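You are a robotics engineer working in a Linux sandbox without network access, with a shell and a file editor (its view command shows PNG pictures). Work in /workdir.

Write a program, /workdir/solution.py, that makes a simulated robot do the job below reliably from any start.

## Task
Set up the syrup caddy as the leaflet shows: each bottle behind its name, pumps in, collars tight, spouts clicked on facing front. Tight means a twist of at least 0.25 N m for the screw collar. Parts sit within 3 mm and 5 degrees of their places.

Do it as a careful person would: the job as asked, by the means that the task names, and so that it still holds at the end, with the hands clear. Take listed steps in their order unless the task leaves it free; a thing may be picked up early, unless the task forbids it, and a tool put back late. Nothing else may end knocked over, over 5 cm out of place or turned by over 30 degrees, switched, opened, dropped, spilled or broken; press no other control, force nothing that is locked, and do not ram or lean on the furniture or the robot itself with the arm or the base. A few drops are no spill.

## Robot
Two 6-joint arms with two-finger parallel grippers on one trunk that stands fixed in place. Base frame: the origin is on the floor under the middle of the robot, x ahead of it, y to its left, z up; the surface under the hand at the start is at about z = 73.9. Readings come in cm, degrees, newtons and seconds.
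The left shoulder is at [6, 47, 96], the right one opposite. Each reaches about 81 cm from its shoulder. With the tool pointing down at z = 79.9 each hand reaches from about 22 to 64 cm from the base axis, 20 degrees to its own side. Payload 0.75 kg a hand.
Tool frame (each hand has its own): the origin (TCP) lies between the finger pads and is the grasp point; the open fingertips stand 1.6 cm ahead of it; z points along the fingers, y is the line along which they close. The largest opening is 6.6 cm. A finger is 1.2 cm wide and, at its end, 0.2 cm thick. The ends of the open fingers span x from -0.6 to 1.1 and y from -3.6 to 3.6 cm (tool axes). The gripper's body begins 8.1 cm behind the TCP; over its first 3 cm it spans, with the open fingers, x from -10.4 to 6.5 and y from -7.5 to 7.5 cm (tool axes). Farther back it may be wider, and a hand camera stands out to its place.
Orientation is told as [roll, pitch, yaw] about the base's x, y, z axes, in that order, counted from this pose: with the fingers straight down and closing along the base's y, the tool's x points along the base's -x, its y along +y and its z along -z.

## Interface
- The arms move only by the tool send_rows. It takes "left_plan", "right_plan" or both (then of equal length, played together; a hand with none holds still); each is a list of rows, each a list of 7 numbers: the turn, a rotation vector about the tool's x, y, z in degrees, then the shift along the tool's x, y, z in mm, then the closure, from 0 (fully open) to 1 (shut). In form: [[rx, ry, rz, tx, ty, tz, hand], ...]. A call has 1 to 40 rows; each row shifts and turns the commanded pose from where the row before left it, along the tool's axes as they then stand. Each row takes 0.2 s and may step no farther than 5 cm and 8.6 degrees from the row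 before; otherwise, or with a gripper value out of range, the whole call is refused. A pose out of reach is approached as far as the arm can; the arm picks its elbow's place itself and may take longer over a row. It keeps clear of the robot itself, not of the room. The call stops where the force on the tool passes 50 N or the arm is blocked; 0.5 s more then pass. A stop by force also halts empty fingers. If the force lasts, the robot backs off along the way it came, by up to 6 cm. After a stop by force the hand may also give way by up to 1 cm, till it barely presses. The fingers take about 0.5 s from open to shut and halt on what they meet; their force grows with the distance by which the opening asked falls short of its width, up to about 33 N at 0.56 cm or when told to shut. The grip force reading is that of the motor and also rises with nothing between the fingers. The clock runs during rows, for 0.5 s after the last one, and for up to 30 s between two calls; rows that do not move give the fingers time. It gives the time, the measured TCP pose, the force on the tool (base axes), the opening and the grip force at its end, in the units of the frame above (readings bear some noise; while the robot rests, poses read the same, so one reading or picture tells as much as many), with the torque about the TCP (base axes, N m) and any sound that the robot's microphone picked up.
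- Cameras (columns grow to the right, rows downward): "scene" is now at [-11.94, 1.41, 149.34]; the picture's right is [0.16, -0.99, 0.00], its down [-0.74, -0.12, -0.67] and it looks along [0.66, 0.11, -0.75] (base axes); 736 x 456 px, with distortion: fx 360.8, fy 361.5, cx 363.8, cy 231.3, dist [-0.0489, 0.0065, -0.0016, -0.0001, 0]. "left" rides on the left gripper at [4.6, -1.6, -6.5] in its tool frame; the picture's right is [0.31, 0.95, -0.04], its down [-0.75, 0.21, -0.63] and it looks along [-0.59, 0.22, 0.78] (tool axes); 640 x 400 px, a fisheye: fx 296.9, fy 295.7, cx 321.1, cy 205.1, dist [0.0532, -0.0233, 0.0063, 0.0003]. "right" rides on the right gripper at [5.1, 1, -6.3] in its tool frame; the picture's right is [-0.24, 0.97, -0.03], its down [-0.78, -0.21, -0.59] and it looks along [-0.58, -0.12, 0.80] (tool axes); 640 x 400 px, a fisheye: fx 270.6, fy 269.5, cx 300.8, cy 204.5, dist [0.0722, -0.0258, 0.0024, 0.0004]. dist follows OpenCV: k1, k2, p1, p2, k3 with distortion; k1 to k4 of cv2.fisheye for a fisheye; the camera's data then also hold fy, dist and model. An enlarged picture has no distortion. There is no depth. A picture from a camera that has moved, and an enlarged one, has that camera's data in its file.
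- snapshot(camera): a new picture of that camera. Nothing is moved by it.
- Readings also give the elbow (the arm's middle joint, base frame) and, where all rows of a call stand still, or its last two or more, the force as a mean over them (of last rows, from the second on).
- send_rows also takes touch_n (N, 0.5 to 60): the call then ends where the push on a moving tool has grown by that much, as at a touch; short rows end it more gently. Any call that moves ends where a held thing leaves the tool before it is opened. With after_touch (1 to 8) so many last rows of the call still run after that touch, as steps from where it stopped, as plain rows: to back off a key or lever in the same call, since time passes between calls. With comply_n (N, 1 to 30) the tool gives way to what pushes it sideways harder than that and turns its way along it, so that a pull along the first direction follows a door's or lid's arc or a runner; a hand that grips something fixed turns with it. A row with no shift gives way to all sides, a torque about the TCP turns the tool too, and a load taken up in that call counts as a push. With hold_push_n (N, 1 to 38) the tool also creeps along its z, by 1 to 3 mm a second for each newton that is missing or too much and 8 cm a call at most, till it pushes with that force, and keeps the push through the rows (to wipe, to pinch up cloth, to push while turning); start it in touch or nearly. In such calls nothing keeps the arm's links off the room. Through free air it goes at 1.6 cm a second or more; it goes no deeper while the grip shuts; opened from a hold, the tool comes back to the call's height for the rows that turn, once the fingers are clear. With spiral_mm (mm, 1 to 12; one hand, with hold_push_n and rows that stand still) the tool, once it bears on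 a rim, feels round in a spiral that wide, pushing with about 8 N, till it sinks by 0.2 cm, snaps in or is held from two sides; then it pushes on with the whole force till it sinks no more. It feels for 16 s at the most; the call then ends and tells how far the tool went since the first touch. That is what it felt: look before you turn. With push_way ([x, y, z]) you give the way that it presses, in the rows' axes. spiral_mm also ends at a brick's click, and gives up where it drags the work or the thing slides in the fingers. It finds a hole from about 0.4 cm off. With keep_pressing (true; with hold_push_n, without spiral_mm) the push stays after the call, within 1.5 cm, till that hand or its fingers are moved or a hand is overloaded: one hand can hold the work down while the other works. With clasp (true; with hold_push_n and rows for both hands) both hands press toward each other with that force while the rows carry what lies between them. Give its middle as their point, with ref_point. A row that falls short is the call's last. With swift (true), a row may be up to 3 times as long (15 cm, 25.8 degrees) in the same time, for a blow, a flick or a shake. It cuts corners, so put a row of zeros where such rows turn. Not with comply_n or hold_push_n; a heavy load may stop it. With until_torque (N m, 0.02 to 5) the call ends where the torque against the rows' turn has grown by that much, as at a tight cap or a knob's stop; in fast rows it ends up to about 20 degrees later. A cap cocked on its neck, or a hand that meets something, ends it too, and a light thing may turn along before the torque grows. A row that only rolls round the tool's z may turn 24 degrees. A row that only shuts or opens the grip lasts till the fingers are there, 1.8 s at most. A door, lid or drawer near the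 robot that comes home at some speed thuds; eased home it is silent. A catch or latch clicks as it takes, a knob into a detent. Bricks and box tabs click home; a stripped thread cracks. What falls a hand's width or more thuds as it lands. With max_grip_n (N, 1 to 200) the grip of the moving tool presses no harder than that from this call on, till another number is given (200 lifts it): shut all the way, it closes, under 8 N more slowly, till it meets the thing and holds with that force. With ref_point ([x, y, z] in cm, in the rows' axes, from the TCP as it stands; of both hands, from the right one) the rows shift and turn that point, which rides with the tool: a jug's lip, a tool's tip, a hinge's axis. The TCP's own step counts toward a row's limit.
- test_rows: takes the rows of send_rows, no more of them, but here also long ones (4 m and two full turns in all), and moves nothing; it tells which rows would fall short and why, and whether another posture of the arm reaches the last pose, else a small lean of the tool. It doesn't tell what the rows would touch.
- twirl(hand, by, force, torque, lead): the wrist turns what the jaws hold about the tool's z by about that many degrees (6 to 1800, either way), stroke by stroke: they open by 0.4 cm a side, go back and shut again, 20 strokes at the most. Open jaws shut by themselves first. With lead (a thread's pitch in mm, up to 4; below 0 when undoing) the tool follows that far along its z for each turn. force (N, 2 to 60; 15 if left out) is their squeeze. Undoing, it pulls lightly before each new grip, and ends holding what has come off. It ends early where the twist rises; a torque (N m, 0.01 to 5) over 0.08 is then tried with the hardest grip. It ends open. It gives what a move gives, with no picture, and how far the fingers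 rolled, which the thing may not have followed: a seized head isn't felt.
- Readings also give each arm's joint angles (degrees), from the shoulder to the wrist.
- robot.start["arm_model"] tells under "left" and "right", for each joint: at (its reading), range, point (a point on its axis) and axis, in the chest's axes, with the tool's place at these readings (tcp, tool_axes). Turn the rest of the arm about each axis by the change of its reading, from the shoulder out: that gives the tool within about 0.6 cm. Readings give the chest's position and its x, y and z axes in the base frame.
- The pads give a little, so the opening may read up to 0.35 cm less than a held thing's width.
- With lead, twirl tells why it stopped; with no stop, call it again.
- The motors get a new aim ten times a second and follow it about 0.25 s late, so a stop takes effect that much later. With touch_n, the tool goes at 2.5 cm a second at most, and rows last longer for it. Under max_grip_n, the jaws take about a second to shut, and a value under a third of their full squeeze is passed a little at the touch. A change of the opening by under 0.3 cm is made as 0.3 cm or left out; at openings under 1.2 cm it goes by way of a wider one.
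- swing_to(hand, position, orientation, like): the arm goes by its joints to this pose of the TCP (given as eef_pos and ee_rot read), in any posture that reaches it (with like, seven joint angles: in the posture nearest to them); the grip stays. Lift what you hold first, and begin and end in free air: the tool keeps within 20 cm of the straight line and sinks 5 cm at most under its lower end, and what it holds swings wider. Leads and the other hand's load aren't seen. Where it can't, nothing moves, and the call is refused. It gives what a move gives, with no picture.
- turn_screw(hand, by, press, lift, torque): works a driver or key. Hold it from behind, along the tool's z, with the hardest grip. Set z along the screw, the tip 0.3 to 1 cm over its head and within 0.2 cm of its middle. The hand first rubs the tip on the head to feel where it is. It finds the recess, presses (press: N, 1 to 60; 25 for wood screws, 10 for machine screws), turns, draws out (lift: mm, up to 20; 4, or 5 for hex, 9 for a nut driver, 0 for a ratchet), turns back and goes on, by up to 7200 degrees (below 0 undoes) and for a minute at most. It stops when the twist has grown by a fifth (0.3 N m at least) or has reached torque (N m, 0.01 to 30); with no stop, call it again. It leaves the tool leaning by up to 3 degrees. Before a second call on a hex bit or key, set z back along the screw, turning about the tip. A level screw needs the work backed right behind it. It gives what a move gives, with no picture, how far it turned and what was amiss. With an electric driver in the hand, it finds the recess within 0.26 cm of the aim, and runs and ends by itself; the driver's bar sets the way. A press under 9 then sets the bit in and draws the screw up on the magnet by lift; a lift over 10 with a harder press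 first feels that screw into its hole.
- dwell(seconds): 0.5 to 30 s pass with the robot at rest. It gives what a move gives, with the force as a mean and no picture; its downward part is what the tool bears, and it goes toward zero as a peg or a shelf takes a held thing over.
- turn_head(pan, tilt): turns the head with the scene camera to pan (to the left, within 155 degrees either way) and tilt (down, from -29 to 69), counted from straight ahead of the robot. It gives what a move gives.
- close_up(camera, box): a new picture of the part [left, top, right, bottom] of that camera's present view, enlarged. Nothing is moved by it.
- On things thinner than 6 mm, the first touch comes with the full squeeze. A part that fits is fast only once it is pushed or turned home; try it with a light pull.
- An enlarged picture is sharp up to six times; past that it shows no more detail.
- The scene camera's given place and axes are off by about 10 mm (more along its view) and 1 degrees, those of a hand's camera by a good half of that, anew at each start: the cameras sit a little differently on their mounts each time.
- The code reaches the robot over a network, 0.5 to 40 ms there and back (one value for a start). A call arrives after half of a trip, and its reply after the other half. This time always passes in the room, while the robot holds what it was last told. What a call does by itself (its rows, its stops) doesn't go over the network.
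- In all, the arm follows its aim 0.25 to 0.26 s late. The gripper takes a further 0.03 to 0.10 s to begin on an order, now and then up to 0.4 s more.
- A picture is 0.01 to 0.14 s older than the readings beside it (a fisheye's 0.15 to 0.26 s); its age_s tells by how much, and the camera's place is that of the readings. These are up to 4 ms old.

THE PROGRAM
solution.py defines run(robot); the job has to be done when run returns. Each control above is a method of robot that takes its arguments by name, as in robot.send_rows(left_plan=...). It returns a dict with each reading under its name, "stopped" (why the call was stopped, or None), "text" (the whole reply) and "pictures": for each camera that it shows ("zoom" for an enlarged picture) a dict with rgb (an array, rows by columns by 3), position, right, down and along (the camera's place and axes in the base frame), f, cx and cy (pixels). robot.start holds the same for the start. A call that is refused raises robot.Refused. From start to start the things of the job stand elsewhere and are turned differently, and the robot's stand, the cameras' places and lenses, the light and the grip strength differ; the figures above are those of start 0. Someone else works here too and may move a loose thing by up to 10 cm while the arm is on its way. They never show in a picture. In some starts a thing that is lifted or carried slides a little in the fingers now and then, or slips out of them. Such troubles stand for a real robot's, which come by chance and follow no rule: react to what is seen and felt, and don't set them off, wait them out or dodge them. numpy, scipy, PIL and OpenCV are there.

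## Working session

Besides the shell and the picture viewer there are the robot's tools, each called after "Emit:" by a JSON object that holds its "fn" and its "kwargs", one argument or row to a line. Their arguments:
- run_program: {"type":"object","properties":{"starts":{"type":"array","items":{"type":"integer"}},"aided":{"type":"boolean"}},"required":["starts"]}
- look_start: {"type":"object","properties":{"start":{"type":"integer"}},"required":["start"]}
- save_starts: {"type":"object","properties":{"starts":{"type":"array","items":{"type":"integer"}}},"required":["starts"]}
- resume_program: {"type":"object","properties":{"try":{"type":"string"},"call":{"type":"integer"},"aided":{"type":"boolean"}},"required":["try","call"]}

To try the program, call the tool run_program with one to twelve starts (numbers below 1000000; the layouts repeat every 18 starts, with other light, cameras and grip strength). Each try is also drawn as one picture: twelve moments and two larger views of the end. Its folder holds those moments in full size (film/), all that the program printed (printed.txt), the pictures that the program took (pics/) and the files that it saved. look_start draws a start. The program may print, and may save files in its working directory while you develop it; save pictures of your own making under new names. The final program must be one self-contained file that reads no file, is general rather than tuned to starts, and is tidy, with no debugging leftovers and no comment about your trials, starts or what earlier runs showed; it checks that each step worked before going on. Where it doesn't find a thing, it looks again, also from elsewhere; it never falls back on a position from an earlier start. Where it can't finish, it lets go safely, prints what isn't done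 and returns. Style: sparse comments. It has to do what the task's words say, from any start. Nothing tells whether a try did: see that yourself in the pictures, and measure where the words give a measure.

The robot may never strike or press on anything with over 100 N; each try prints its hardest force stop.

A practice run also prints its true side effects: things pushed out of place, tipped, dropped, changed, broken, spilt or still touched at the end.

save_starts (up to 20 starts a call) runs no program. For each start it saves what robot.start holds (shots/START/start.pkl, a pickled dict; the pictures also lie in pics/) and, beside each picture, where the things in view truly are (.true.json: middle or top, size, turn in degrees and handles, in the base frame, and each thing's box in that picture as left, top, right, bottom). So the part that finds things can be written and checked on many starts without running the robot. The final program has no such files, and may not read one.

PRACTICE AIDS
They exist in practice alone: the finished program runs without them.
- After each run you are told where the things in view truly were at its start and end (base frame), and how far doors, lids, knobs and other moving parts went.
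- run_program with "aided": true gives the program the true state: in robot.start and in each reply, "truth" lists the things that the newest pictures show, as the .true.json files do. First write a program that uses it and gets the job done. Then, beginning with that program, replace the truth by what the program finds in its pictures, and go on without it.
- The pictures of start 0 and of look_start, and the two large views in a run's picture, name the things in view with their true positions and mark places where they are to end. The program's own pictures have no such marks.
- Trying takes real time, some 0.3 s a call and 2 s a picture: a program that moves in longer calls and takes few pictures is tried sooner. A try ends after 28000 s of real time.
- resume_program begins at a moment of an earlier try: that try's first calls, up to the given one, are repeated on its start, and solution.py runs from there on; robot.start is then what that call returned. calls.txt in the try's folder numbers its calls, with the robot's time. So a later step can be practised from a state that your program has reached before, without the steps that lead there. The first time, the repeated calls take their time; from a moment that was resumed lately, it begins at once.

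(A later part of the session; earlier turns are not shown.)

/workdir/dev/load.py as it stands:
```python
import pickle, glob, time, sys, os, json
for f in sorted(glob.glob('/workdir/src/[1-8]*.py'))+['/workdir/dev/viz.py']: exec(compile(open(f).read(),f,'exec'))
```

```bash
cd /workdir && cat src/35_shapes.py src/40_arm.py
```

```text
# Shapes in cm at their nominal size. The caddy's and the stand's x points away from their front.
POCKET_PITCH, POCKET_FLOOR, POCKET_RIM = 7.82, 0.85, 4.96
NECK_TOP, STEM_TOP, NIB_TOP, TUBE_END = 11.6, 2.15, 3.5, -9.8
TRAY_FLOOR, RACK_TOP, THREAD_TRAVEL = 0.8, 11.2, 0.77


def level_frame(x0, x1, y0, y1, z, counts, kind=ANY, weight=1.0):
    return frame([[x0, y0, z], [x0, y1, z], [x1, y1, z], [x1, y0, z]], counts, kind, weight)


def upright_frame(x, y0, y1, z0, z1, counts, kind):
    return frame([[x, y0, z0], [x, y1, z0], [x, y1, z1], [x, y0, z1]], counts, kind)


def lattice(low, high, pitch):
    return np.array(list(itertools.product(*[np.linspace(a, b, int(np.ceil((b - a) / pitch)) + 1)
                                             for a, b in zip(low, high)])))


def hoops(*sizes):
    return np.vstack([ring(r, z, 12)[:, :3] for r, z in sizes])


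def resting(pitch, roll=0, yaws=range(0, 360, 15)):
    return [about_z(yaw) @ turn([0, pitch * DEG, 0]) @ turn([roll * DEG, 0, 0]) for yaw in yaws]


class Shape:
    """solids and points give the bulk; core lies within reach of a patch of the given tone;
    upright and fallen list the ways in which the thing rests; sure is the score at which it counts as found."""

    fallen, sure = [], 0.5

    def edges(self, eye):
        return self.rows


class Part(Shape):
    """Gripped at its core, which then lies at pad in the tool's frame, with the tool at best slant degrees off
    its axis. It goes on from rise above its seat, a height over the bottle's foot."""

    pad, weight = np.array([0.3, 0, 1.1]), 0.0
    turns = range(0, 360, 20)


class Finger(Shape):
    solids = [Hull([[0.86, 0, 1.6], [0.86, 0.22, 1.6], [-0.12, 0, 1.6], [-0.12, 0.22, 1.6], [-3.2, 0.8, -7],
                    [1.1, 0.8, -7], [1.9, 2.4, -3.5], [-1.9, 2.4, -3.5], [1.9, 2.4, -7]]),
              box([-2.1, 1.7, -8], [1.8, 3.5, -2.2])]
    rows = np.vstack([line([0.86, 0, 1.6], [-0.12, 0, 1.6], 8, [0, -0.3, 1], DARK),
                      line([-0.12, 0, 1.6], [-2.11, 0.54, -4], 16, [-1, 0, 0], DARK),
                      line([0.86, 0.22, 1.6], [1.55, 1.68, -1.8], 16, [0.5, 1, 0], DARK)])


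class Caddy(Shape):
    name, tone, core, reach = "caddy", ANY, UP * 2.5, 7
    upright = resting(0, yaws=range(-45, 46, 15))
    points = lattice([-4.55, -12.1, 0], [4.55, 12.1, 0], 1.5)

    def __init__(self):
        self.solids = [box([-4.55, -12.1, 0], [4.55, 12.1, 0.87])]
        rows = [level_frame(-4.55, 4.55, -12.1, 12.1, z, (12, 30), ANY, w) for z, w in ((0, 0.3), (0.87, 0.6))]
        for y in (-POCKET_PITCH, 0, POCKET_PITCH):
            self.solids.append(box([-3.11, y - 3.11, 0], [3.11, y + 3.11, POCKET_RIM]))
            rows += [level_frame(-a, a, y - a, y + a, POCKET_RIM, (8, 8), kind, 0.6)
                     for a, kind in ((3.11, LIGHT), (2.875, DARK))]
            rows += [line([i, y + j, 0.87], [i, y + j, POCKET_RIM], 4, weight=0.3)
                     for i in (-3.11, 3.11) for j in (-3.11, 3.11)]
            rows.append(upright_frame(-3.15, y - 2.7, y + 2.7, 1.6, 4.18, (5, 9), TINT))
        self.rows = np.vstack(rows)


class Stand(Shape):
    name, tone, core, reach = "stand", ANY, UP * 0.8, 7
    upright = resting(0, yaws=range(-45, 46, 15))
    points = lattice([-10, -11, 0], [10, 11, 0], 22)
    solids = ([box([-10, -11, 0], [10, 11, TRAY_FLOOR - 0.1]), box([5, -9.5, 8.85], [8.2, 9.5, RACK_TOP - 0.15])]
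              + [box([5.7, y - 1, 0], [7.5, y + 1, 9]) for y in (-8, 8)])
    rows = np.vstack([level_frame(-10, 10, -11, 11, z, (20, 20)) for z in (0, 1.1)]
                     + [level_frame(5, 8.2, -9.5, 9.5, z, (4, 20)) for z in (8.85, RACK_TOP)]
                     + [line([x, y, 1], [x, y, 8.85], 6) for x in (5.7, 7.5) for y in (-9, -7, 7, 9)])


class Bottle(Part):
    name, tone, core, reach = "bottle", LIGHT, UP * 10.75, 2
    width, opening, slant, most_slant, seat, rise, weight = 2.35, 4.5, 25, 45, 0.0, 4.7, 0.3
    turns = range(0, 360, 90)
    upright, fallen = resting(0, yaws=range(0, 90, 15)), [resting(90)]
    solids = [Hull([[i * x, j * y, z] for i in (-1, 1) for j in (-1, 1) for x, y in ((2.5, 2.15), (2.15, 2.5))
                    for z in (0.2, 8.9)]), Drum(1.2, 8, NECK_TOP)]
    points = np.vstack([lattice([-2.45, -2.45, 0], [2.45, 2.45, 9], 2), hoops((1.35, NECK_TOP))])

    def edges(self, eye):
        rows = [rim(1.35, NECK_TOP, 1, eye, 24, LIGHT), ring(0.85, NECK_TOP, 24, DARK),
                rod([0, 0, 10.4], [0, 0, 11.3], 1.33, eye, 3, LIGHT, 0.5), ring(1.25, 10.03, 24, LIGHT, 0.7, 1, eye)]
        for R in map(about_z, self.turns):
            x, y, z = eye @ R
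            face = []
            if x > 2.5 + 0.2 * norm(eye):
                face.append(upright_frame(2.5, -2.12, 2.12, 4.66, 7.47, (5, 8), LIGHT))
            if (x > 2.5) != (z < 0):
                face.append(line([2.44, -2.2, 0.08], [2.44, 2.2, 0.08], 6, weight=0.5))
            if (x > 2.5) != (z > 9.1):
                face.append(line([2.44, -2.2, 9.1], [2.44, 2.2, 9.1], 7))
            if (x > 2.5) != (y > 2.5):
                corner = rod([2.15, 2.15, 0.3], [2.15, 2.15, 8.8], 0.35, eye @ R, 12)
                face.append(corner[corner[:, 6] + corner[:, 7] > 0])
            rows += [edge(*(f[:, k:k + 3] @ R.T for k in (0, 3, 6)), f[:, 9], f[:, 10]) for f in face]
        return np.vstack(rows)


class Pump(Part):
    name, tone, core, reach = "pump", LIGHT, UP * 1.1, 2
    width, opening, slant, most_slant, seat, rise = 1.24, 3.2, 25, 65, 11.8, 10.6
    upright, fallen = [np.eye(3)], [resting(84)]
    solids = [Drum(1.2, 0, 0.12), Drum(0.7, -2.3, STEM_TOP), Drum(0.4, 0, 3.3), Drum(0.24, -9.4, 0)]
    points = hoops((1.2, 0), (0.3, NIB_TOP), (0.75, -2.3), (0.25, -5), (0.25, -7.5), (0.2, TUBE_END))

    def edges(self, eye):
        return np.vstack([rim(1.2, 0.12, 1, eye, 28, LIGHT), rim(1.2, 0.02, -1, eye, 28, LIGHT),
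                          rod(UP * 0.4, UP * STEM_TOP, 0.7, eye, 7, LIGHT), rim(0.7, STEM_TOP, 1, eye, 16, LIGHT, 0.7),
                          rod(UP * 2.4, UP * 3.2, 0.4, eye, 3, LIGHT), rim(0.28, NIB_TOP, 1, eye, 12, LIGHT),
                          rod(UP * -2.3, UP * -0.3, 0.75, eye, 6, LIGHT), rod(UP * -9.3, UP * -3.2, 0.245, eye, 14, ANY, 0.7),
                          rim(0.13, TUBE_END, -1, eye, 8, ANY, 0.7)])


class Collar(Part):
    name, tone, core, reach = "collar", DARK, UP * 0.95, 1.6
    width, opening, slant, most_slant, seat, rise = 3.36, 5.0, 12, 35, 11.17, 4.6
    upright, fallen = [np.eye(3)], [resting(180, yaws=[0]), resting(90)]
    solids = [Drum(1.71, 0, 1.69)]
    points = hoops((1.75, 0), (1.75, 1.69))

    def edges(self, eye):
        rows = [rim(1.71, 1.69, 1, eye, 36, DARK), rim(1.76, 0, -1, eye, 36, DARK, 0.7), ring(0.76, 1.69, 20),
                ring(1.42, 0, 20), rod(UP * 0.1, UP * 1.6, 1.75, eye, 5, DARK, 0.7)]
        if not 0 < eye[2] < 1.69:
            rows.append(ring(1.71, 1.69 * (eye[2] > 0), 36, ANY, 0.5, 1, eye))
        return np.vstack(rows)


class Spout(Part):
    name, tone, core, reach = "spout", DARK, UP * 1.9, 1.2
    width, opening, slant, most_slant, seat, rise = 2.65, 4.3, 0, 12, 14.08, 1.9
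    turns, sure = [0], 0.42
    upright = resting(0)
    fallen = [resting(20), resting(180)] + [resting(15, roll) for roll in (-90, -66, 66, 90)]
    solids = [Drum(1.4, 1.32, 2.45), Drum(1.21, 1.32, 2.62), Drum(0.82, 0, 1.4), box([0, -0.25, 1.75], [3.9, 0.25, 2.2])]
    points = np.vstack([hoops((0.82, 0), (1.4, 1.32), (1.4, 2.45), (1.2, 2.62)),
                        lattice([1.5, -0.3, 1.7], [3.8, 0.3, 2.3], 0.6), lattice([4.2, -0.3, 1.15], [4.2, 0.3, 1.15], 1)])

    def edges(self, eye):
        bend, mouth = np.array([3.65, 0, 1.96]), np.array([4.03, 0, 1.38])
        return np.vstack([rim(1.4, 2.45, 1, eye, 32, DARK), rod(UP * 1.32, UP * 2.45, 1.4, eye, 4, DARK),
                          rim(1.4, 1.32, -1, eye, 32, DARK, 0.5), ring(1.21, 2.62, 24, ANY, 0.4),
                          rod(UP * 0, UP * 1.2, 0.82, eye, 4, DARK), rim(0.82, 0, -1, eye, 16, DARK, 0.7),
                          ring(0.43, 0, 12, DARK, 0.5), rod([1.5, 0, 2.03], bend, 0.36, eye, 10, DARK),
                          dome(mouth, 0.38, eye, 10, DARK, 0.7, unit(mouth - bend))])


FINGER, CADDY, STAND, BOTTLE, PUMP, COLLAR, SPOUT = Finger(), Caddy(), Stand(), Bottle(), Pump(), Collar(), Spout()
class Trouble(Exception):
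    """A step has not worked."""


def eased(length, speed):
    """The share of a way that is behind after each row, for a gentle start and stop."""
    for n in itertools.count(1):
        k = np.arange(n)
        steps = np.minimum(speed, np.minimum(0.6 * (k + 1) ** 1.5, 0.12 * (n - k) ** 2))
        if steps.sum() >= length:
            return np.cumsum(steps) / steps.sum()


class Chain:
    """The kinematics of one arm, from the model that the robot gives."""

    USED = [0, 1, 3, 4, 5, 6]

    def __init__(self, model, chest):
        self.at, self.limits = np.radians(model["at"])[self.USED], np.radians(model["range"])[self.USED]
        self.points = np.array(model["point"])[self.USED] + chest
        self.axes = unit(np.array(model["axis"])[self.USED])
        u, _, vt = np.linalg.svd(np.array(model["tool_axes"]).T)
        self.home = pose(np.array(model["tcp"]) + chest, u @ vt)
        self.shoulder = self.points[1]

    def frames(self, q):
        T, points, axes = np.eye(4), [], []
        for point, axis, angle in zip(self.points, self.axes, q - self.at):
            points.append(T[:3, :3] @ point + T[:3, 3])
            axes.append(T[:3, :3] @ axis)
            R = turn(axis * angle)
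            T = T @ pose(point - R @ point, R)
        return T @ self.home, np.array(points), np.array(axes)

    def forward(self, q):
        return self.frames(q)[0]

    def jacobian(self, q):
        T, points, axes = self.frames(q)
        return T, np.vstack([np.cross(axes, T[:3, 3] - points).T, axes.T])

    def weight_torques(self, q, load=0.0):
        """A rough reckoning of what the joints bear, in N m."""
        T, points, axes = self.frames(q)
        tip = T[:3, 3]
        masses = [(1, 0.8, (points[1] + 2 * points[2]) / 3), (2, 0.7, (points[2] + points[4]) / 2),
                  (4, 0.75, (points[4] + tip) / 2), (5, 0.1, apply(T, [-8, 0, -10])), (5, load, tip)]
        lever = sum(kg * (at - points) * (np.arange(6) <= last)[:, None] for last, kg, at in masses)
        return 0.0981 * (lever[:, 0] * axes[:, 1] - lever[:, 1] * axes[:, 0])

    def inverse(self, goal, q):
        """The joint angles near q that give the pose, or None."""
        q, scale = np.array(q, float), np.array([1, 1, 1, 20, 20, 20])
        for _ in range(40):
            T, J = self.jacobian(q)
            miss = np.r_[goal[:3, 3] - T[:3, 3], turn_of(goal[:3, :3] @ T[:3, :3].T)] * scale
            if np.abs(miss).max() < 1e-3:
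                return q
            J = J * scale[:, None]
            dq = np.linalg.solve(J.T @ J + 0.05 * np.eye(6), J.T @ miss)
            q += dq * min(1.0, 0.35 / np.abs(dq).max())
        return None

    def ease(self, q):
        """Degrees by which the posture keeps off the joints' ends, a straight elbow and a straight wrist."""
        ends = min((q - self.limits[:, 0]).min(), (self.limits[:, 1] - q).min())
        return min(ends - 6 * DEG, q[2] - 16 * DEG, q[4] - 12 * DEG) / DEG


class Arm:
    """Moves the true tool pose; cal holds joint offsets, the joints' flex and the camera's offset on its mount."""

    SAG = -np.array([0, 0.15, 0.14, 1.2, 0.7, 0]) * DEG
    FRICTION = np.array([0.15, 0.05, 0.4, 0.12, 0.15, 0.15]) * DEG
    LOAD_FRICTION = np.array([0, 0.095, 0, 0, 0, 0]) * DEG
    GIVE = np.array([0.2, 0.21, 0.21, 1.0, 0.41, 7.5]) * DEG
    FLEX = np.array([0, 0, 0, -0.2, -0.5, 0]) * DEG

    def __init__(self, robot, hand):
        self.robot, self.hand = robot, hand
        start = robot.start
        self.side = 1 if hand == "left" else -1
        self.chain = Chain(start["arm_model"][hand], np.array(start["chest position"]))
        self.cal = np.zeros(18)
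        self.closure = self.load = 0.0
        self.parked, self.heard = False, ""
        self.read(start)
        self.aim = self.q.copy()
        self.mount = inv(self.told) @ View(start["pictures"][hand]).T

    def read(self, reply):
        def get(name):
            return reply[self.hand + "_" + name]

        R = Rotation.from_euler("xyz", get("ee_rot"), degrees=True).as_matrix() @ DOWN_TOOL
        self.told = pose(get("eef_pos"), R)
        rough = np.radians(get("joint angles"))[Chain.USED]
        fine = self.chain.inverse(self.told, rough)
        self.q = rough if fine is None or np.abs(fine - rough).max() > DEG else fine
        self.gap, self.force, self.moment = get("finger_gap"), np.array(get("force")), np.array(get("moment"))
        self.heard += str(reply.get("heard") or "")
        return reply

    def bend(self, q, cal=None):
        cal = self.cal if cal is None else cal
        return cal[:6] + (self.FLEX + cal[6:12]) * self.chain.weight_torques(q, self.load)

    @property
    def T(self):
        return self.chain.forward(self.q + self.bend(self.q))

    def camera(self, q, cal):
        return self.chain.forward(q + self.bend(q, cal)) @ step(cal[12:]) @ self.mount

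    def heading(self, point):
        way = point - self.chain.shoulder
        return np.arctan2(way[1], way[0]) / DEG

    def solve(self, T, near=None):
        """The readings at which the tool truly has the pose T, or None."""
        if near is None:
            near = np.array([self.heading(apply(T, -20 * UP)) * DEG * self.chain.axes[0, 2], 0.2, 1.6, 0, 1.1, 0])
            now, _, axes = self.chain.frames(near)
            near[5] = wrap(yaw_of(T[:3, :3] @ now[:3, :3].T)) * DEG * np.sign(axes[5, 2])
        q = self.chain.inverse(T, near)
        if q is None:
            return None
        q = q - self.bend(q - self.bend(q))
        return q if self.chain.ease(q) > 0 else None

    def ease(self, *poses):
        """The least ease of the postures along a row of poses."""
        q, least = None, np.inf
        for T in poses:
            q = self.solve(T, q)
            if q is None:
                return -1.0
            least = min(least, self.chain.ease(q))
        return least

    def lead(self, q, way=0):
        """How far the aim must lie off q to hold each joint (way 0) or to keep it moving (way 1 or -1)."""
        torque = self.chain.weight_torques(q, self.load)
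        return self.SAG * torque + way * (self.FRICTION + self.LOAD_FRICTION * np.abs(torque))

    def swing(self, q):
        """Goes by the joints; afterwards the pose that the robot aims at is known again."""
        self.aim = q + self.lead(q)
        T = self.chain.forward(self.aim)
        angles = Rotation.from_matrix(T[:3, :3] @ DOWN_TOOL).as_euler("xyz", degrees=True)
        try:
            self.read(self.robot.swing_to(hand=self.hand, position=T[:3, 3].tolist(), orientation=angles.tolist(),
                                          like=np.insert(self.aim / DEG, 2, 0).tolist()))
        except self.robot.Refused:
            self.aim = self.q + self.lead(self.q)

    def send(self, aims, rest=0, **options):
        rows, last = [], self.chain.forward(self.aim)
        for aim in aims:
            T = self.chain.forward(aim)
            move = inv(last) @ T
            spin = turn_of(move[:3, :3])
            n = int(max(norm(move[:3, 3]) / 4.8, norm(spin) / DEG / 8.4)) + 1
            rows += [[*spin / n / DEG, *turn(-spin * i / n) @ move[:3, 3] * 10 / n] for i in range(n)]
            last, self.aim, self.parked = T, aim, False
        rows = [[*map(float, row), float(self.closure)] for row in rows + [[0] * 6] * rest]
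        for i in range(0, len(rows), 40):
            reply = self.read(self.robot.send_rows(**{self.hand + "_plan": rows[i:i + 40]}, **options))
            if reply["stopped"] or any("out of reach" in key for key in reply):
                self.swing(self.q)
                raise Trouble(f"the {self.hand} arm was stopped: {reply['stopped'] or 'out of reach'}")

    def follow(self, path, relax=True):
        """Leads each joint by its friction along the path, then takes the lead off so that nothing creeps."""
        aims, turned, way = [], self.q.copy(), np.zeros(6)
        for q in path:
            moves = (np.abs(q - turned) > 0.06 * DEG) | ((q - turned) * way > 0)
            way, turned = np.where(moves, np.sign(q - turned), way), np.where(moves, q, turned)
            aims.append(q + self.lead(q, way))
        self.send(aims + aims[-1:] + [path[-1] + self.lead(path[-1], way * (0.4 if relax else 1))])

    def plan(self, poses, speed):
        """Readings along straight lines through the poses, speed in cm a row."""
        poses = [self.T] + list(poses)
        spins = [turn_of(b[:3, :3] @ a[:3, :3].T) for a, b in zip(poses, poses[1:])]
        lengths = [max(norm(b[:3, 3] - a[:3, 3]), 0.5 * norm(w) / DEG, 1e-3) for a, b, w in zip(poses, poses[1:], spins)]
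        marks = np.r_[0, np.cumsum(lengths)]
        path, q = [], self.q
        for at in eased(marks[-1], speed) * marks[-1]:
            i = min(np.searchsorted(marks, at) - 1, len(lengths) - 1)
            t, a, b = (at - marks[i]) / lengths[i], poses[i], poses[i + 1]
            q = self.solve(pose(a[:3, 3] + t * (b[:3, 3] - a[:3, 3]), turn(t * spins[i]) @ a[:3, :3]), q)
            if q is None:
                raise Trouble(f"the {self.hand} arm cannot reach {b[:3, 3].round()}")
            path.append(q)
        return path

    def move(self, *poses, speed=3.8, within=None):
        self.follow(self.plan(poses, speed))
        if within:
            self.settle(poses[-1], within)

    def travel(self, goal):
        """Turns all joints evenly to the goal, through free air."""
        q = self.solve(goal)
        if q is None:
            raise Trouble(f"the {self.hand} arm cannot reach {goal[:3, 3].round()}")
        length = max(norm(goal[:3, 3] - self.T[:3, 3]), 0.55 * np.abs(q - self.q).max() / DEG)
        self.follow([self.q + t * (q - self.q) for t in eased(length, 3.8)])
        self.swing(q)

    def settle(self, goal, within, point=(0, 0, 0), tries=5):
        """Works a point of the tool onto its goal, joint by joint, against their friction. Only in free air."""
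        extra = np.zeros(6)
        for _ in range(tries):
            T = self.T
            at = apply(T, point)
            miss = np.r_[apply(goal, point) - at, turn_of(goal[:3, :3] @ T[:3, :3].T)]
            scale = 1 / np.array([within, within, 2 * within, *[0.5 * DEG + 0.1 * within] * 3])
            if norm((miss * scale)[:3]) < 1 and norm((miss * scale)[3:]) < 1:
                return
            J = self.chain.jacobian(self.q)[1]
            J[:3] += np.cross(J[3:].T, at - T[:3, 3]).T
            J, miss = J * scale[:, None], miss * scale

            def use(joints):
                dq = np.zeros(6)
                dq[joints] = np.linalg.lstsq(J[:, joints], miss, rcond=None)[0]
                return norm(J @ dq - miss) ** 2 + norm(J * 0.08 * DEG * (dq != 0)) ** 2, dq

            choices = [list(c) for n in range(1, 7) for c in itertools.combinations(range(6), n)]
            dq = min(map(use, choices), key=lambda c: c[0])[1]
            wanted, way = self.q + dq, np.sign(dq)
            aim = wanted + extra + self.lead(wanted, way)
            self.send([aim - 0.4 * dq, aim, aim, wanted + 0.5 * extra + self.lead(wanted, 0.4 * way)])
            extra = np.clip(extra + 0.5 * (wanted - self.q), -0.4 * DEG, 0.4 * DEG)

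    def press(self, q, newtons, point):
        """Bears straight down on a point from the posture q."""
        _, points, axes = self.chain.frames(q)
        aim = q + self.lead(q) - self.GIVE * newtons * np.cross(axes, point - points)[:, 2] / 100
        self.send([(self.aim + aim) / 2, aim], rest=1)

    def jaws(self, gap, **options):
        self.closure = float(np.clip(1 - gap / 6.6, 0, 1))
        self.send([], rest=1, **options)
```

```bash
cd /workdir && cat src/50_eyes.py src/60_world.py
```

```text
class Thing:
    def __init__(self, shape, T):
        self.shape, self.T = shape, T

    @property
    def at(self):
        return self.T[:3, 3]


class Shot:
    """A picture, its camera's true pose, and the poses of the fingers that may hide something in it."""

    def __init__(self, view, T, fingers):
        self.view, self.T, self.fingers = view, T, fingers
        self.back = inv(T)

    def pixel(self, points):
        return self.view.project(apply(self.back, points))

    def colour(self, points):
        return self.view.sample(self.pixel(points))

    def on_level(self, uv, z):
        rays = self.view.rays(uv) @ self.T[:3, :3].T
        return self.T[:3, 3] + rays * (z - self.T[2, 3]) / rays[..., 2:]


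def finger_poses(T, gap):
    return [T @ np.diag([1.0, side, 1, 1]) @ pose([0, gap / 2, 0]) for side in (-1, 1)]


class Eyes:
    """Takes pictures, measures things in them, and works out the errors of the arms and cameras from the caddy."""

    SCENE_SPREAD = np.array([0.8, 0.8, 1.5, 0.015, 0.015, 0.015])
    ARM_SPREAD = np.r_[np.array([0.8, 0.8, 0.6, 2.5, 1.5, 2.5, 0, 0.05, 0.05, 0.5, 0.4, 0]) * DEG,
                       0.03, 0.03, 0.05, 0.005, 0.005, 0.004]
    STANCE_SPREAD = np.array([4, 4, 0.2])

    def __init__(self, robot, arms):
        self.robot, self.arms = robot, arms
        self.scene_error, self.size, self.table = np.zeros(6), 1.0, 73.9
        self.stances, self.sightings = [], []

    def face(self, pan, tilt):
        self.robot.turn_head(pan=pan, tilt=tilt)
        self.whole = View(self.robot.snapshot(camera="scene")["pictures"]["scene"])
        self.lenses = {arm: View(self.robot.start["pictures"][arm.hand]) for arm in self.arms}

    def enlarged(self, camera, lens, T, point, half, aspect):
        P = apply(inv(T), point)
        size = np.array([lens.w, lens.h])
        extent = half * lens.f[0] / (norm(P) if lens.model == "fisheye" else P[2]) * np.array([1, aspect])
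        extent *= min(1.0, (size / 2 / extent).min())
        middle = np.clip(lens.project(P), extent, size - extent)
        corners = [int(v) for v in np.rint(np.r_[middle - extent, middle + extent])]
        return View(self.robot.close_up(camera=camera, box=corners)["pictures"]["zoom"])

    def scene(self, point=None, half=None):
        if point is None:
            view = View(self.robot.snapshot(camera="scene")["pictures"]["scene"])
        else:
            view = self.enlarged("scene", self.whole, self.whole.T @ step(self.scene_error), point, half, 0.62)
        fingers = [F for arm in self.arms if not arm.parked for F in finger_poses(arm.T, arm.gap)]
        return Shot(view, view.T @ step(self.scene_error), fingers)

    def hand(self, arm, point=None, half=None):
        T = arm.camera(arm.q, arm.cal)
        if point is None:
            view = View(self.robot.snapshot(camera=arm.hand)["pictures"][arm.hand])
        else:
            view = self.enlarged(arm.hand, self.lenses[arm], T, point, half, 1.0)
        return Shot(view, T, finger_poses(arm.T, arm.gap))

    def screens(self, shot, T, things, margin):
        """Those of the things that may stand between the camera and what lies at T."""
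        eye = shot.T[:3, 3]
        sight = unit(T[:3, 3] - eye)
        return [(shot.view, t.shape, shot.back @ t.T @ scaled(self.size), 0) for t in things
                if norm(np.cross(t.at - eye, sight)) < np.abs(t.shape.points).max() * 1.5 + margin]

    def measure(self, things, shots, spread, reach=None, screens=(), pivot=None, guesses=None, **options):
        """Fits things as one body, moved about the pivot; the fit's move takes them to where they are seen."""
        lead, size = things[0], scaled(self.size)
        pivot = pose(apply(lead.T @ size, lead.shape.core)) if pivot is None else pivot
        leaps = [np.eye(4)] if guesses is None else [T @ inv(lead.T) for T in guesses]
        hiding = [(s.view, FINGER, s.back @ F, 0) for s in shots for F in s.fingers]
        for s in shots:
            hiding += self.screens(s, pivot, [t for t in screens if t not in things], np.abs(lead.shape.points).max())

        def moved(leap, x):
            about = pose(apply(leap, pivot[:3, 3]), pivot[:3, :3])
            return about @ step(x) @ inv(about) @ leap

        def sights(leap, x):
            move = moved(leap, x)
            return [(s.view, t.shape, s.back @ move @ t.T @ size, 1) for s in shots for t in things] + hiding

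        trials = [functools.partial(sights, leap) for leap in leaps]
        fit = search(trials, spread, reach, **options) if reach else Fit(trials[0], spread)
        fit.move = moved(leaps[fit.guess], fit.x)
        fit.T = fit.move @ lead.T
        return fit

    def find_fingers(self, arm, views):
        """Sets the camera's place on the hand by the outlines of the open fingers."""
        def sights(mount, x):
            return [(view, FINGER, F, 1) for view, gap in views for F in finger_poses(inv(mount @ step(x)), gap)]

        mounts = [arm.mount @ pose(UP * z) for z in (0, -1.4, 1.4)]
        fit = search([functools.partial(sights, mount) for mount in mounts], [0.4, 0.4, 0.8, 0.007, 0.007, 0.007],
                     {0: 1.3, 1: 1.3, 2: 0.7}, keep=4)
        if fit.score < 0.5:
            raise Trouble(f"the {arm.hand} camera does not show its fingers")
        arm.mount = mounts[fit.guess] @ step(fit.x)

    def note(self, shot, fit, arm=None):
        """Keeps where the caddy, in its latest stance, lay in a picture."""
        seen = shot.back @ fit.T
        seen[:3, 3] /= self.size
        floor = np.diag([0.03, 0.03, 0.03, 0.002, 0.002, 0.002]) ** 2
        trust = np.linalg.cholesky(np.linalg.inv(fit.doubt + floor)).T
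        self.sightings.append((len(self.stances) - 1, arm, arm.q if arm else shot.view.T, inv(seen), trust))

    def calibrate(self):
        """Gives the caddy's latest pose."""
        spread = np.r_[0.7, 0.04, self.SCENE_SPREAD, self.ARM_SPREAD, self.ARM_SPREAD,
                       np.tile(self.STANCE_SPREAD, len(self.stances))]

        def unpack(z):
            x = z * spread
            stances = [pose([*T[:2, 3] + d[:2], 73.9 + x[0]], about_z(yaw_of(T) + d[2] / DEG))
                       for T, d in zip(self.stances, x[44:].reshape(-1, 3))]
            return 1.01 + x[1], x[2:8], dict(zip(self.arms, (x[8:26], x[26:44]))), stances

        @functools.lru_cache(maxsize=200)
        def camera(i, errors):
            _, arm, reading, _, _ = self.sightings[i]
            return inv(arm.camera(reading, np.array(errors)) if arm else reading @ step(errors))

        def misses(z):
            size, scene_error, cals, stances = unpack(z)
            out = [z]
            for i, (stance, arm, _, seen, trust) in enumerate(self.sightings):
                M = camera(i, tuple(cals[arm] if arm else scene_error)) @ stances[stance]
                M[:3, 3] /= size
                M = seen @ M
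                miss = trust @ np.r_[M[:3, 3], cv2.Rodrigues(M[:3, :3])[0].ravel()]
                out.append(miss / (1 + miss @ miss / 16) ** 0.3)
            return np.concatenate(out)

        z = least_squares(misses, np.zeros(len(spread)), method="lm", ftol=1e-4).x
        self.size, self.scene_error, cals, stances = unpack(z)
        self.table = stances[-1][2, 3]
        for arm in self.arms:
            arm.cal = cals[arm]
        return stances[-1]
@functools.lru_cache(maxsize=None)
def hand_points(gap):
    """Points that fill the gripper, in the tool's frame, and the room that each of them should have."""
    layers = [(1.6, -0.1, 0.9, 0, 0.25), (0.8, -0.4, 1.0, 0.1, 0.6), (0, -0.7, 1.2, 0.15, 0.9),
              (-1.1, -1.1, 1.4, 0.25, 1.4), (-2.3, -2.1, 1.8, 0.4, 3.3), (-4, -2.1, 1.9, 0.5, 3.5), (-6, -2.8, 1.9, 0.7, 3.5)]
    finger = np.vstack([lattice([x0, gap / 2 + y0, z], [x1, gap / 2 + y1, z], 1.2) for z, x0, x1, y0, y1 in layers])
    points = np.vstack([finger, finger * [1, -1, 1], lattice([-2.5, -7.5, -11], [2, 7.5, -8.1], 2.3),
                        lattice([4, -3, -9], [6.7, 3, -5.2], 2), lattice([-10.8, -2.6, -12], [-4.5, 2.6, -8.1], 2.2),
                        hoops((4.5, -14), (4.5, -18), (5, -23))])
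    return points, np.clip(0.3 + 0.18 * (1.6 - points[:, 2]), 0.3, 1.8)


class World:
    """Knows where the things on the table are, and finds them in the scene camera's pictures."""

    def __init__(self, eyes):
        self.eyes, self.things = eyes, []
        self.caddy = self.stand = None

    def core(self, thing):
        return apply(thing.T, thing.shape.core * self.eyes.size)

    def toned(self, shot, colour, tone):
        """Where a colour, judged against the table's, is black (DARK), white (LIGHT), table or wood (TINT), or no table."""
        pixels = shot.view.smooth[::6, ::6].reshape(-1, 3)
        table = np.median(pixels[np.argsort(pixels[:, 0] - pixels[:, 2])[:len(pixels) // 4]], 0)
        red, green, blue = np.moveaxis((colour + 5) / (table + 5), -1, 0)
        warmth = np.log(red / blue)
        if tone == DARK:
            return (red < 0.9) & (blue < 0.6) & (red - blue < 0.3)
        if tone == LIGHT:
            return (red > 1.25) & (green > 0.9) & (warmth > 0.15) & (warmth < 0.85)
        if tone == TINT:
            return (warmth < 0.2) | (warmth > 0.85)
        return (warmth > 0.18) | (green > 1.3 * blue)

    def distances(self, points, but=()):
        """How far each point lies from the nearest thing or the table."""
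        size = self.eyes.size
        least = points[:, 2] - self.eyes.table
        for thing in self.things:
            local = apply(inv(thing.T), points) / size
            near = np.abs(local).max(1) < np.abs(thing.shape.points).max() + 4
            if thing not in but and near.any():
                found = [solid.distance(local[near]) * size for solid in thing.shape.solids]
                least[near] = np.min(found + [least[near]], 0)
        return least

    def free_table(self):
        """A function that tells how far points lie inside the bare table, with the caddy thought away."""
        shot, table = self.eyes.scene(), self.eyes.table
        cells = lattice([20, -50, table], [70, 50, table], 0.5)
        local = inv(self.caddy.T @ scaled(self.eyes.size))
        bare = ~self.toned(shot, shot.colour(cells), ANY)
        bare |= hidden(CADDY.solids, apply(local, shot.T[:3, 3]), apply(local, cells), 0.8)
        bare = cv2.medianBlur(bare.reshape(101, 201).astype(np.uint8), 3)
        depth = 0.5 * (cv2.distanceTransform(bare, cv2.DIST_L2, 5) - cv2.distanceTransform(1 - bare, cv2.DIST_L2, 5))
        return lambda points: depth[tuple(np.rint(np.clip((points[:, :2] - [20, -50]) * 2, 0, [100, 200])).astype(int).T)]

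    def floor(self, shape, at):
        """The height of what a thing would rest on at this place."""
        size = self.eyes.size
        if self.stand and np.abs(apply(inv(self.stand.T), at)[:2] / [10, 11]).max() < size:
            return self.stand.at[2] + TRAY_FLOOR * size
        return self.eyes.table + (0.4 if shape is BOTTLE else 0)

    def laid(self, shape, R, shot, uv):
        """The pose of a thing that rests with these axes and whose core shows at uv."""
        size = self.eyes.size
        core = R @ shape.core * size
        if shape is PUMP and R[2, 2] > 0.9:
            level = self.stand.at[2] + RACK_TOP * size + core[2]
        else:
            height = core[2] - (shape.points @ R[2]).min() * size
            level = self.floor(shape, shot.on_level(uv, self.eyes.table + height)) + height
        return pose(shot.on_level(uv, level) - core, R)

    def patches(self, shot, shape):
        """The middles of patches of the shape's tone that no known thing accounts for."""
        view, size, eye = shot.view, self.eyes.size, shot.T[:3, 3]
        mask = cv2.medianBlur(self.toned(shot, view.smooth, shape.tone).astype(np.uint8), 5) * view.usable
        depth = cv2.distanceTransform(mask, cv2.DIST_L2, 5)
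        per_cm = view.f[0] / apply(shot.back, shot.on_level(np.array([view.w, view.h]) / 2, self.eyes.table))[2]
        found = []
        while depth.max() > per_cm * {ANY: 2, DARK: 0.45, LIGHT: 0.3}[shape.tone]:
            v, u = np.unravel_index(depth.argmax(), depth.shape)
            radius, at = depth[v, u] / per_cm, shot.on_level(np.array([u, v]), self.eyes.table + 1.3)
            cv2.circle(depth, (int(u), int(v)), int(per_cm * max(1.3 * radius, shape.reach)), 0, -1)
            backs = [(t, inv(t.T @ scaled(size))) for t in self.things if t is not self.stand]
            known = any(hidden(t.shape.solids, apply(B, eye), apply(B, [at]), 0.1)[0] for t, B in backs)
            if not known and 19 < at[0] < 88 and abs(at[1]) < 62 and (shape.tone == ANY or radius < 3):
                found.append(np.array([u, v], float))
        return found

    def identify(self, shape, rests, shot, uv, blur):
        """The best fit of the shape, in one of the ways to rest, to what shows at uv."""
        high, lean = (0.4, 0.12) if isinstance(shape, Part) else (4, 0.02)
        spread, fits = [shape.reach, shape.reach, high, lean, lean, 0.15], []
        for rest in rests:
            guesses = [self.laid(shape, R, shot, uv) for R in rest]
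            fits.append(self.eyes.measure([Thing(shape, guesses[0])], [shot], spread,
                                          {0: 1.2 * shape.reach, 1: 1.2 * shape.reach, 5: 0.11},
                                          self.things, guesses=guesses, blur=blur, keep=2))
        return max(fits, key=lambda fit: fit.worth)

    def scan(self, shape, count, rests, wide, closer):
        """Takes in up to count new things of a shape that a picture shows; closer gives a picture of a point."""
        fits = [self.identify(shape, rests, wide, uv, 2 + 0.3 * shape.reach) for uv in self.patches(wide, shape)]
        found = []
        for fit in sorted((f for f in fits if f.score > shape.sure and f.seen > 0.45), key=lambda f: -f.worth):
            thing = Thing(shape, fit.T)
            core = self.core(thing)
            taken = any(norm(self.core(t) - core) < 2.2 for t in self.things if t is not self.stand)
            ground = self.toned(wide, wide.colour(core + hoops((2.8, 0), (3.4, 0))), TINT)
            printed = shape.tone == DARK and core[0] > 55 and ground.mean() < 0.45
            if len(found) < count and not taken and not printed and self.confirm(thing, closer(core)):
                self.things.append(thing)
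                found.append(thing)
        return found

    def confirm(self, thing, shot):
        """A black part has to fit better than the other kind, in every way that these rest."""
        shape, uv = thing.shape, shot.pixel(self.core(thing))
        if shape.tone == DARK:
            fits = {kind: self.identify(kind, [kind.upright] + kind.fallen, shot, uv, 4) for kind in (COLLAR, SPOUT)}
        else:
            fits = {shape: self.identify(shape, [[thing.T[:3, :3]]], shot, uv, 4)}
        thing.T = fits[shape].T
        return fits[shape].score >= max(shape.sure, *(fit.score for fit in fits.values()))

    def hunt(self, shape, count, near):
        """Looks over the table, first near the given y, for more things of a shape."""
        eyes, found = self.eyes, []
        closer = functools.partial(eyes.scene, half=16 if isinstance(shape, Part) else 24)
        for y in sorted((-32, -2, 28), key=lambda y: abs(y - near)):
            if len(found) < count:
                wide = eyes.scene(np.array([43, y, eyes.table]), 34)
                for rests in ([shape.upright], shape.fallen):
                    if rests and len(found) < count:
                        found += self.scan(shape, count - len(found), rests, wide, closer)
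        return found

    def refresh(self, things):
        """Measures things anew and forgets those that are no longer there."""
        shots = []
        for thing in things:
            corners = apply(thing.T, thing.shape.points * self.eyes.size)
            shot = next((s for s in shots if s.view.sees(s.pixel(corners)).all()), None)
            if shot is None:
                close = [t.at for t in things if norm(t.at - thing.at) < 22]
                shot = self.eyes.scene((np.mean(close, 0) + corners.mean(0)) / 2 + 2 * UP, 23)
                shots.append(shot)
            fit = self.eyes.measure([thing], [shot], [1, 1, 0.05, 0.02, 0.02, 0.1], {0: 0.8, 1: 0.8}, self.things, keep=1)
            if fit.score > thing.shape.sure + 0.05 and fit.seen > 0.4:
                thing.T = fit.T
            elif fit.seen > 0.4:
                self.things.remove(thing)

    def syrup_colour(self, bottle):
        shot = self.eyes.scene(bottle.at, 16)
        T = bottle.T @ scaled(self.eyes.size)
        eye = apply(inv(T), shot.T[:3, 3])
        R = max(map(about_z, BOTTLE.turns), key=lambda R: eye @ R[:, 0])
        patch = np.vstack([lattice([2.5, -1.8, 1.5], [2.5, 1.8, 4.2], 0.5), lattice([2.5, -1.8, 7.8], [2.5, 1.8, 8.8], 0.3)])
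        return np.median(shot.colour(apply(T, patch @ R.T)), 0)

    def name_colours(self):
        shot, T = self.eyes.scene(self.caddy.at, 19), self.caddy.T @ scaled(self.eyes.size)
        plate = lattice([-3.15, -2.4, 1.9], [-3.15, 2.4, 3.9], 0.15)
        return [np.median(shot.colour(apply(T, plate + [0, k * POCKET_PITCH, 0])), 0) for k in (-1, 0, 1)]
```

```bash
cd /workdir && cat src/70_plan.py; cat t2.py dev/offline.py mk.sh
```

```text
def slant_of(T):
    return 180 - lean_of(T)


@functools.lru_cache(maxsize=None)
def holds(shape, size):
    """The tool's poses, in a part's frame, in which the fingers meet nothing but the place to be gripped."""
    proud = shape.points[np.hypot(*shape.points[:, :2].T) > shape.width / 2 + 0.15] * size
    slants = [0, 180] + [s * a for s in (1, -1) for a in (12, 25, 35, 45, 52, 60, 72, 90, 128, 140, 155)]
    found = []
    for slant, yaw in itertools.product(slants, range(0, 360, 10 if shape is SPOUT else 15)):
        R = tool(yaw, slant)
        hold = pose(shape.core * size - R @ shape.pad, R)
        fingers = finger_poses(hold, shape.width * size) + finger_poses(hold, shape.opening)
        if all((FINGER.solids[0].distance(apply(inv(F), proud)) > 0.1).all() for F in fingers):
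            found.append(hold)
    return found


class Planner:
    """Chooses grips and ways that the arms can reach and that leave room round the hand."""

    def __init__(self, world):
        self.world, self.eyes = world, world.eyes

    def room(self, T, gap, but):
        points, wanted = hand_points(gap)
        return (self.world.distances(apply(T, points), but) / wanted).min()

    def comfort(self, arm, T, gap, rise, but):
        """1 where the hand has all the room and reach it needs at T and above it, 0 or less where it has none."""
        room = min(self.room(T, gap, but), self.room(back(T, 2.5), gap, but), self.room(back(T, 5), gap, but), 1.0)
        return room if room <= 0 else min(room, arm.ease(back(T, 5), T, up(T, rise)) / 12)

    def strain(self, arm, T):
        twist = wrap(yaw_of(T[:3, :3] @ DOWN_TOOL) - arm.heading(T[:3, 3]))
        return (twist / 300) ** 2 + 0.3 * abs(T[2, 1]) + 0.2 * max(T[2, 0], 0)

    def lift(self, part):
        """How far a part is raised before it is carried."""
        long = part.shape is PUMP or (part.shape is BOTTLE and lean_of(part.T) > 20)
        return 11.3 * self.eyes.size if long else 3.0

    def choose(self, arms, part, ends, but=()):
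        """The best (worth, arm, hold, end pose) to take a part with; ends(hold) lists end poses with their costs."""
        shape, options = part.shape, []
        for rank, arm in enumerate(arms):
            for i, hold in enumerate(holds(shape, round(self.eyes.size, 2))):
                if slant_of(part.T @ hold) < 50:
                    cost = self.strain(arm, part.T @ hold) + 0.3 * rank
                    options += [(cost + extra + self.strain(arm, end @ hold), arm, i, hold, end) for end, extra in ends(hold)]
        best, taking = (-np.inf, None, None, None), {}
        for cost, arm, i, hold, end in sorted(options, key=lambda option: option[0]):
            if 1 - cost <= best[0]:
                break
            if (arm, i) not in taking:
                taking[arm, i] = self.comfort(arm, part.T @ hold, shape.opening, self.lift(part), [part])
            if taking[arm, i] > 0.25 and taking[arm, i] - cost > best[0] + 0.02:
                comfort = min(taking[arm, i], self.comfort(arm, end @ hold, shape.opening, shape.rise + 1.5, [part, *but]))
                if comfort > 0.25 and comfort - cost > best[0]:
                    best = comfort - cost, arm, hold, end
        return best

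    def spots(self, part):
        """Free places on the table: to the right, in the middle and to the left."""
        depth, found = self.world.free_table(), []
        wanted = 11 if part.shape is PUMP else 8
        for wish in ([33, -33], [45, -4], [35, 22]):
            cells = lattice([wish[0] - 6, wish[1] - 8, self.eyes.table + 30], [wish[0] + 8, wish[1] + 8, self.eyes.table + 30], 2)
            caddy = np.linalg.norm(cells[:, None, :2] - apply(self.world.caddy.T, CADDY.points)[:, :2], axis=2).min(1)
            room = np.minimum(np.minimum(depth(cells) + 2, caddy), wanted)
            best = (room - 0.05 * np.linalg.norm(cells[:, :2] - wish, axis=1)).argmax()
            if room[best] > 0.7 * wanted:
                found.append(cells[best, :2])
        return found

    def rests(self, part, worker, rest, spots):
        """Ends for choose that leave a part on the table, near enough to the given rest to settle into it."""
        shape, size = part.shape, self.eyes.size

        def ends(hold):
            if slant_of(rest[0] @ hold[:3, :3]) > 54:
                return []
            found = []
            for R, spot in itertools.product(rest, spots):
                along = R @ hold[:3, 2]
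                short = max(np.arccos(np.clip(-along[2], -1, 1)) - 39 * DEG, 0)
                R = turn(unit(np.cross(UP, along)) * short) @ R
                bulk = shape.points @ R.T * size
                end = pose([*spot - bulk[:, :2].mean(0), self.eyes.table - bulk[:, 2].min()], R)
                away = unit(spot - worker.chain.shoulder[:2])
                found.append((end, short + norm(spot - worker.chain.shoulder[:2]) / 150 + 0.3 * (1 + away @ R[:2, 2])))
            return found

        return ends

    def regrip(self, arms, part):
        """How to lay a part down so that it is nearer to upright, or better to reach."""
        shape, spots, yaws = part.shape, self.spots(part), range(0, 360, 30)
        sides = {BOTTLE: [], PUMP: [resting(84, 0, yaws)], COLLAR: [resting(0, roll, yaws) for roll in (-90, 90)],
                 SPOUT: [resting(12, roll, yaws) for roll in (-90, 90)]}[shape]
        stages = [[] if shape is PUMP else [resting(0, 0, yaws)], sides, [[about_z(yaw) @ part.T[:3, :3] for yaw in yaws]]]
        for stage in stages:
            plans = [self.choose(arms, part, self.rests(part, arms[0], rest, spots)) for rest in stage]
            if any(plan[1] for plan in plans):
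                return max(plans, key=lambda plan: plan[0])
        raise Trouble(f"no hand can take the {shape.name} where it lies")

    def route(self, arm, part, end):
        """The tool's poses on a short, low and clear way to end, with the part in the hand."""
        start, last = arm.T, arm.solve(end)
        if last is None:
            raise Trouble(f"the {arm.hand} arm cannot reach the place of the {part.shape.name}")
        bulk = apply(inv(start) @ part.T, part.shape.points * self.eyes.size)
        asides = [np.zeros(3)] + [about_z(yaw)[:, 0] * 9 for yaw in range(90, 271, 30)]
        ways = []
        for rise, aside, side in itertools.product((0, 4, 8, 12, 17), asides, (1, -1, 0)):
            raised = start[:3, 3] + UP * rise
            over = np.r_[end[:2, 3], max(raised[2], end[2, 3])]
            corners = np.array([start[:3, 3], raised, raised + aside, over + 9 * side * self.world.caddy.T[:3, 0], over, end[:3, 3]])
            ways.append((np.linalg.norm(np.diff(corners, axis=0), axis=1).sum() + rise + 8 * (side == 0), corners))
        best = np.inf, None
        for cost, corners in sorted(ways, key=lambda way: way[0]):
            if cost >= best[0]:
                break
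            points = np.vstack([corners[:1]] + [np.linspace(a, b, int(norm(b - a) / 2.5) + 2)[1:]
                                                for a, b in zip(corners, corners[1:]) if norm(b - a) > 0.01])
            gone = np.cumsum(np.linalg.norm(np.diff(points, axis=0) * [1, 1, 0.2], axis=1))
            poses = []
            for point, share in zip(points[1:], gone / gone[-1]):
                T = pose(point, arm.chain.forward(arm.q + arm.bend(arm.q) + share * (last - arm.q))[:3, :3])
                wanted = min(0.3 + 0.2 * min(norm(point - points[0]), norm(point - points[-1])), 1.3)
                room = min(self.world.distances(apply(T, bulk), [part]).min() / wanted, self.room(T, part.shape.width, [part]))
                cost += 60 * max(1 - room, 0) ** 2
                poses.append(T)
                if cost >= best[0]:
                    break
            if cost < best[0] and arm.ease(*poses) > 1:
                best = cost, poses[:-1] + [end]
        if best[1] is None:
            raise Trouble(f"there is no way to carry the {part.shape.name}")
        return best[1]

    def drag(self):
        """The caddy's poses on its way over bare table to where both hands reach it well."""
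        depth, caddy = self.world.free_table(), self.world.caddy
        foot, now = CADDY.points * self.eyes.size, np.r_[caddy.at[:2], yaw_of(caddy.T)]

        def stance(state):
            return pose([*state[:2], self.eyes.table], about_z(state[2]))

        def cost(way):
            states = np.vstack([np.linspace(now, way[0], 10), np.linspace(*way, 6)])
            rubs = sum(max(2 - depth(apply(stance(state), foot)).min(), 0) ** 2 for state in states)
            return rubs + 0.2 * (norm((way[0] - now)[:2]) + norm((way[1] - way[0])[:2])) + norm(way[1][:2] - WORK_PLACE)

        pull = np.clip(now[0] - 39, 1, 14)
        ways = [(now + [-pull, pull * np.tan(veer * DEG), -share * now[2]], np.r_[WORK_PLACE + shift, 0])
                for veer in range(-45, 46, 5) for share in (0, 0.5, 1) for shift in ([0, 0], [0, -4], [-3, 0], [0, 3])]
        return [stance(state) for state in min(ways, key=cost)]
exec(open('dev/offline.py').read())
np.set_printoptions(precision=1)
for st,pics,truth in datasets():
    if st not in(1,4): continue
    job=fake_job(st,pics,truth); W,P,E=job.world,job.planner,job.eyes
    t0=time.time(); way=P.drag(); print(st,'drag',W.caddy.at,round(yaw_of(W.caddy.T)),[(T[:2,3],round(yaw_of(T))) for T in way],round(time.time()-t0,1))
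    job.read_names(); print(job.syrups,W.name_colours())
    free=W.free_table(); W.free_table=lambda:free
    W.caddy.T=way[1]
    for shape in ORDER:
      for _ in range(3):
        part=sorted(job.loose(shape),key=lambda t:t.at[0])[0]; k=job.pocket_for(part); t0=time.time()
        v,arm,hold,end=P.choose(job.arms if shape is BOTTLE else job.arms[::-1],part,job.ends(shape,k),job.stacks[k]); t1=time.time()
        G=part.T@hold; arm.q=arm.solve(up(G,P.lift(part))); p0=part.at.copy(); part.T=up(part.T,P.lift(part))
        r=P.route(arm,part,up(end@hold,shape.rise+1.2))
        print(shape.name,k,p0[:2],round(v,2),arm.hand,round(slant_of(hold)),'yaws',round(yaw_of(G[:3,:3]@DOWN_TOOL)),round(yaw_of((end@hold)[:3,:3]@DOWN_TOOL)),f'{t1-t0:.1f}s {time.time()-t1:.1f}s',*[T[:3,3].round().astype(int) for T in r[::4]])
        part.T=end; job.stacks[k].append(part)
    if st==1:
      for shape in ORDER:
        for i,rest in enumerate(shape.fallen):
          out=[]; t0=time.time()
          for R in rest[::6]:
            part=Thing(shape,pose([42,15 if shape is BOTTLE else -24,0] if shape is BOTTLE else [33,-34,0],R)); part.T[2,3]=E.table-(shape.points@R[2]).min()*E.size; W.things.append(part)
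            arms=job.arms if shape is BOTTLE else job.arms[::-1]
            v,arm,hold,end=P.choose(arms,part,job.ends(shape,1),job.stacks[1]); how='direct'
            if not arm:
                how='regrip'
                try: v,arm,hold,end=P.regrip(arms,part)
                except Trouble: how='NONE'
            out.append(how+(f' {v:.1f} {arm.hand[0]} a{slant_of(hold):.0f} p{slant_of(part.T@hold):.0f} e{lean_of(end):.0f}' if arm else '')); W.things.remove(part)
          print(shape.name,round(lean_of(R)),out,f'{time.time()-t0:.0f}s')
exec(open('/workdir/dev/load.py').read())
src=open('/workdir/dev/hooks.py').read()
exec(src[src.index('NAMES='):src.index('def vs(')])
class FakeEyes(Eyes):
    def __init__(s,pics,truth):
        s.views=[View(p) for p in pics]; s.arms=[]; c=things(truth,'caddy')[0]; s.size=max(c['size'])/24.2; s.table=c['foot_top_z'][0]
    def scene(s,point=None,half=None):
        if point is None: v=s.views[0]
        else:
            def cost(v):
                P=apply(inv(v.T),point); uv=v.project(P); return abs(np.log(368/v.f[0]*P[2]/half))+(np.abs(uv/[v.w,v.h]*2-1).max())**4*1.5
            v=min(s.views[1:],key=cost)
        return Shot(v,v.T,[])
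def datasets():
    for st in range(4):
        D=pickle.load(open(f'/workdir/runs/005_start{st}/data.pkl','rb')); yield st,[D[k] for k in('scene','caddy','bottles','pumps','tray','wideL','wideR')],D['truth']
    for st in(4,5,7,9):
        E=pickle.load(open(f'/workdir/runs/007_start{st}/data.pkl','rb')); E=E['out'] if isinstance(E,dict) else E; yield st,[e['pic'] for e in E[:7]],E[0]['truth']
class FakeRobot:
    def __init__(s,st): s.start=pickle.load(open(f'/workdir/shots/{st}/start.pkl','rb'))
def fake_job(st,pics,truth):
    job=Job(FakeRobot(st)); E=job.eyes=FakeEyes(pics,truth); W=job.world=World(E); job.planner=Planner(W)
    W.caddy=job.find(CADDY,0); job.take_stock(STAND,*ORDER); return job
#!/bin/bash
cd /workdir; for f in src/[1-8]*.py dev/hooks.py "$@"; do cat $f; echo; echo; done > solution.py; python -c "exec(compile(open('solution.py').read(),'solution.py','exec'))"
```

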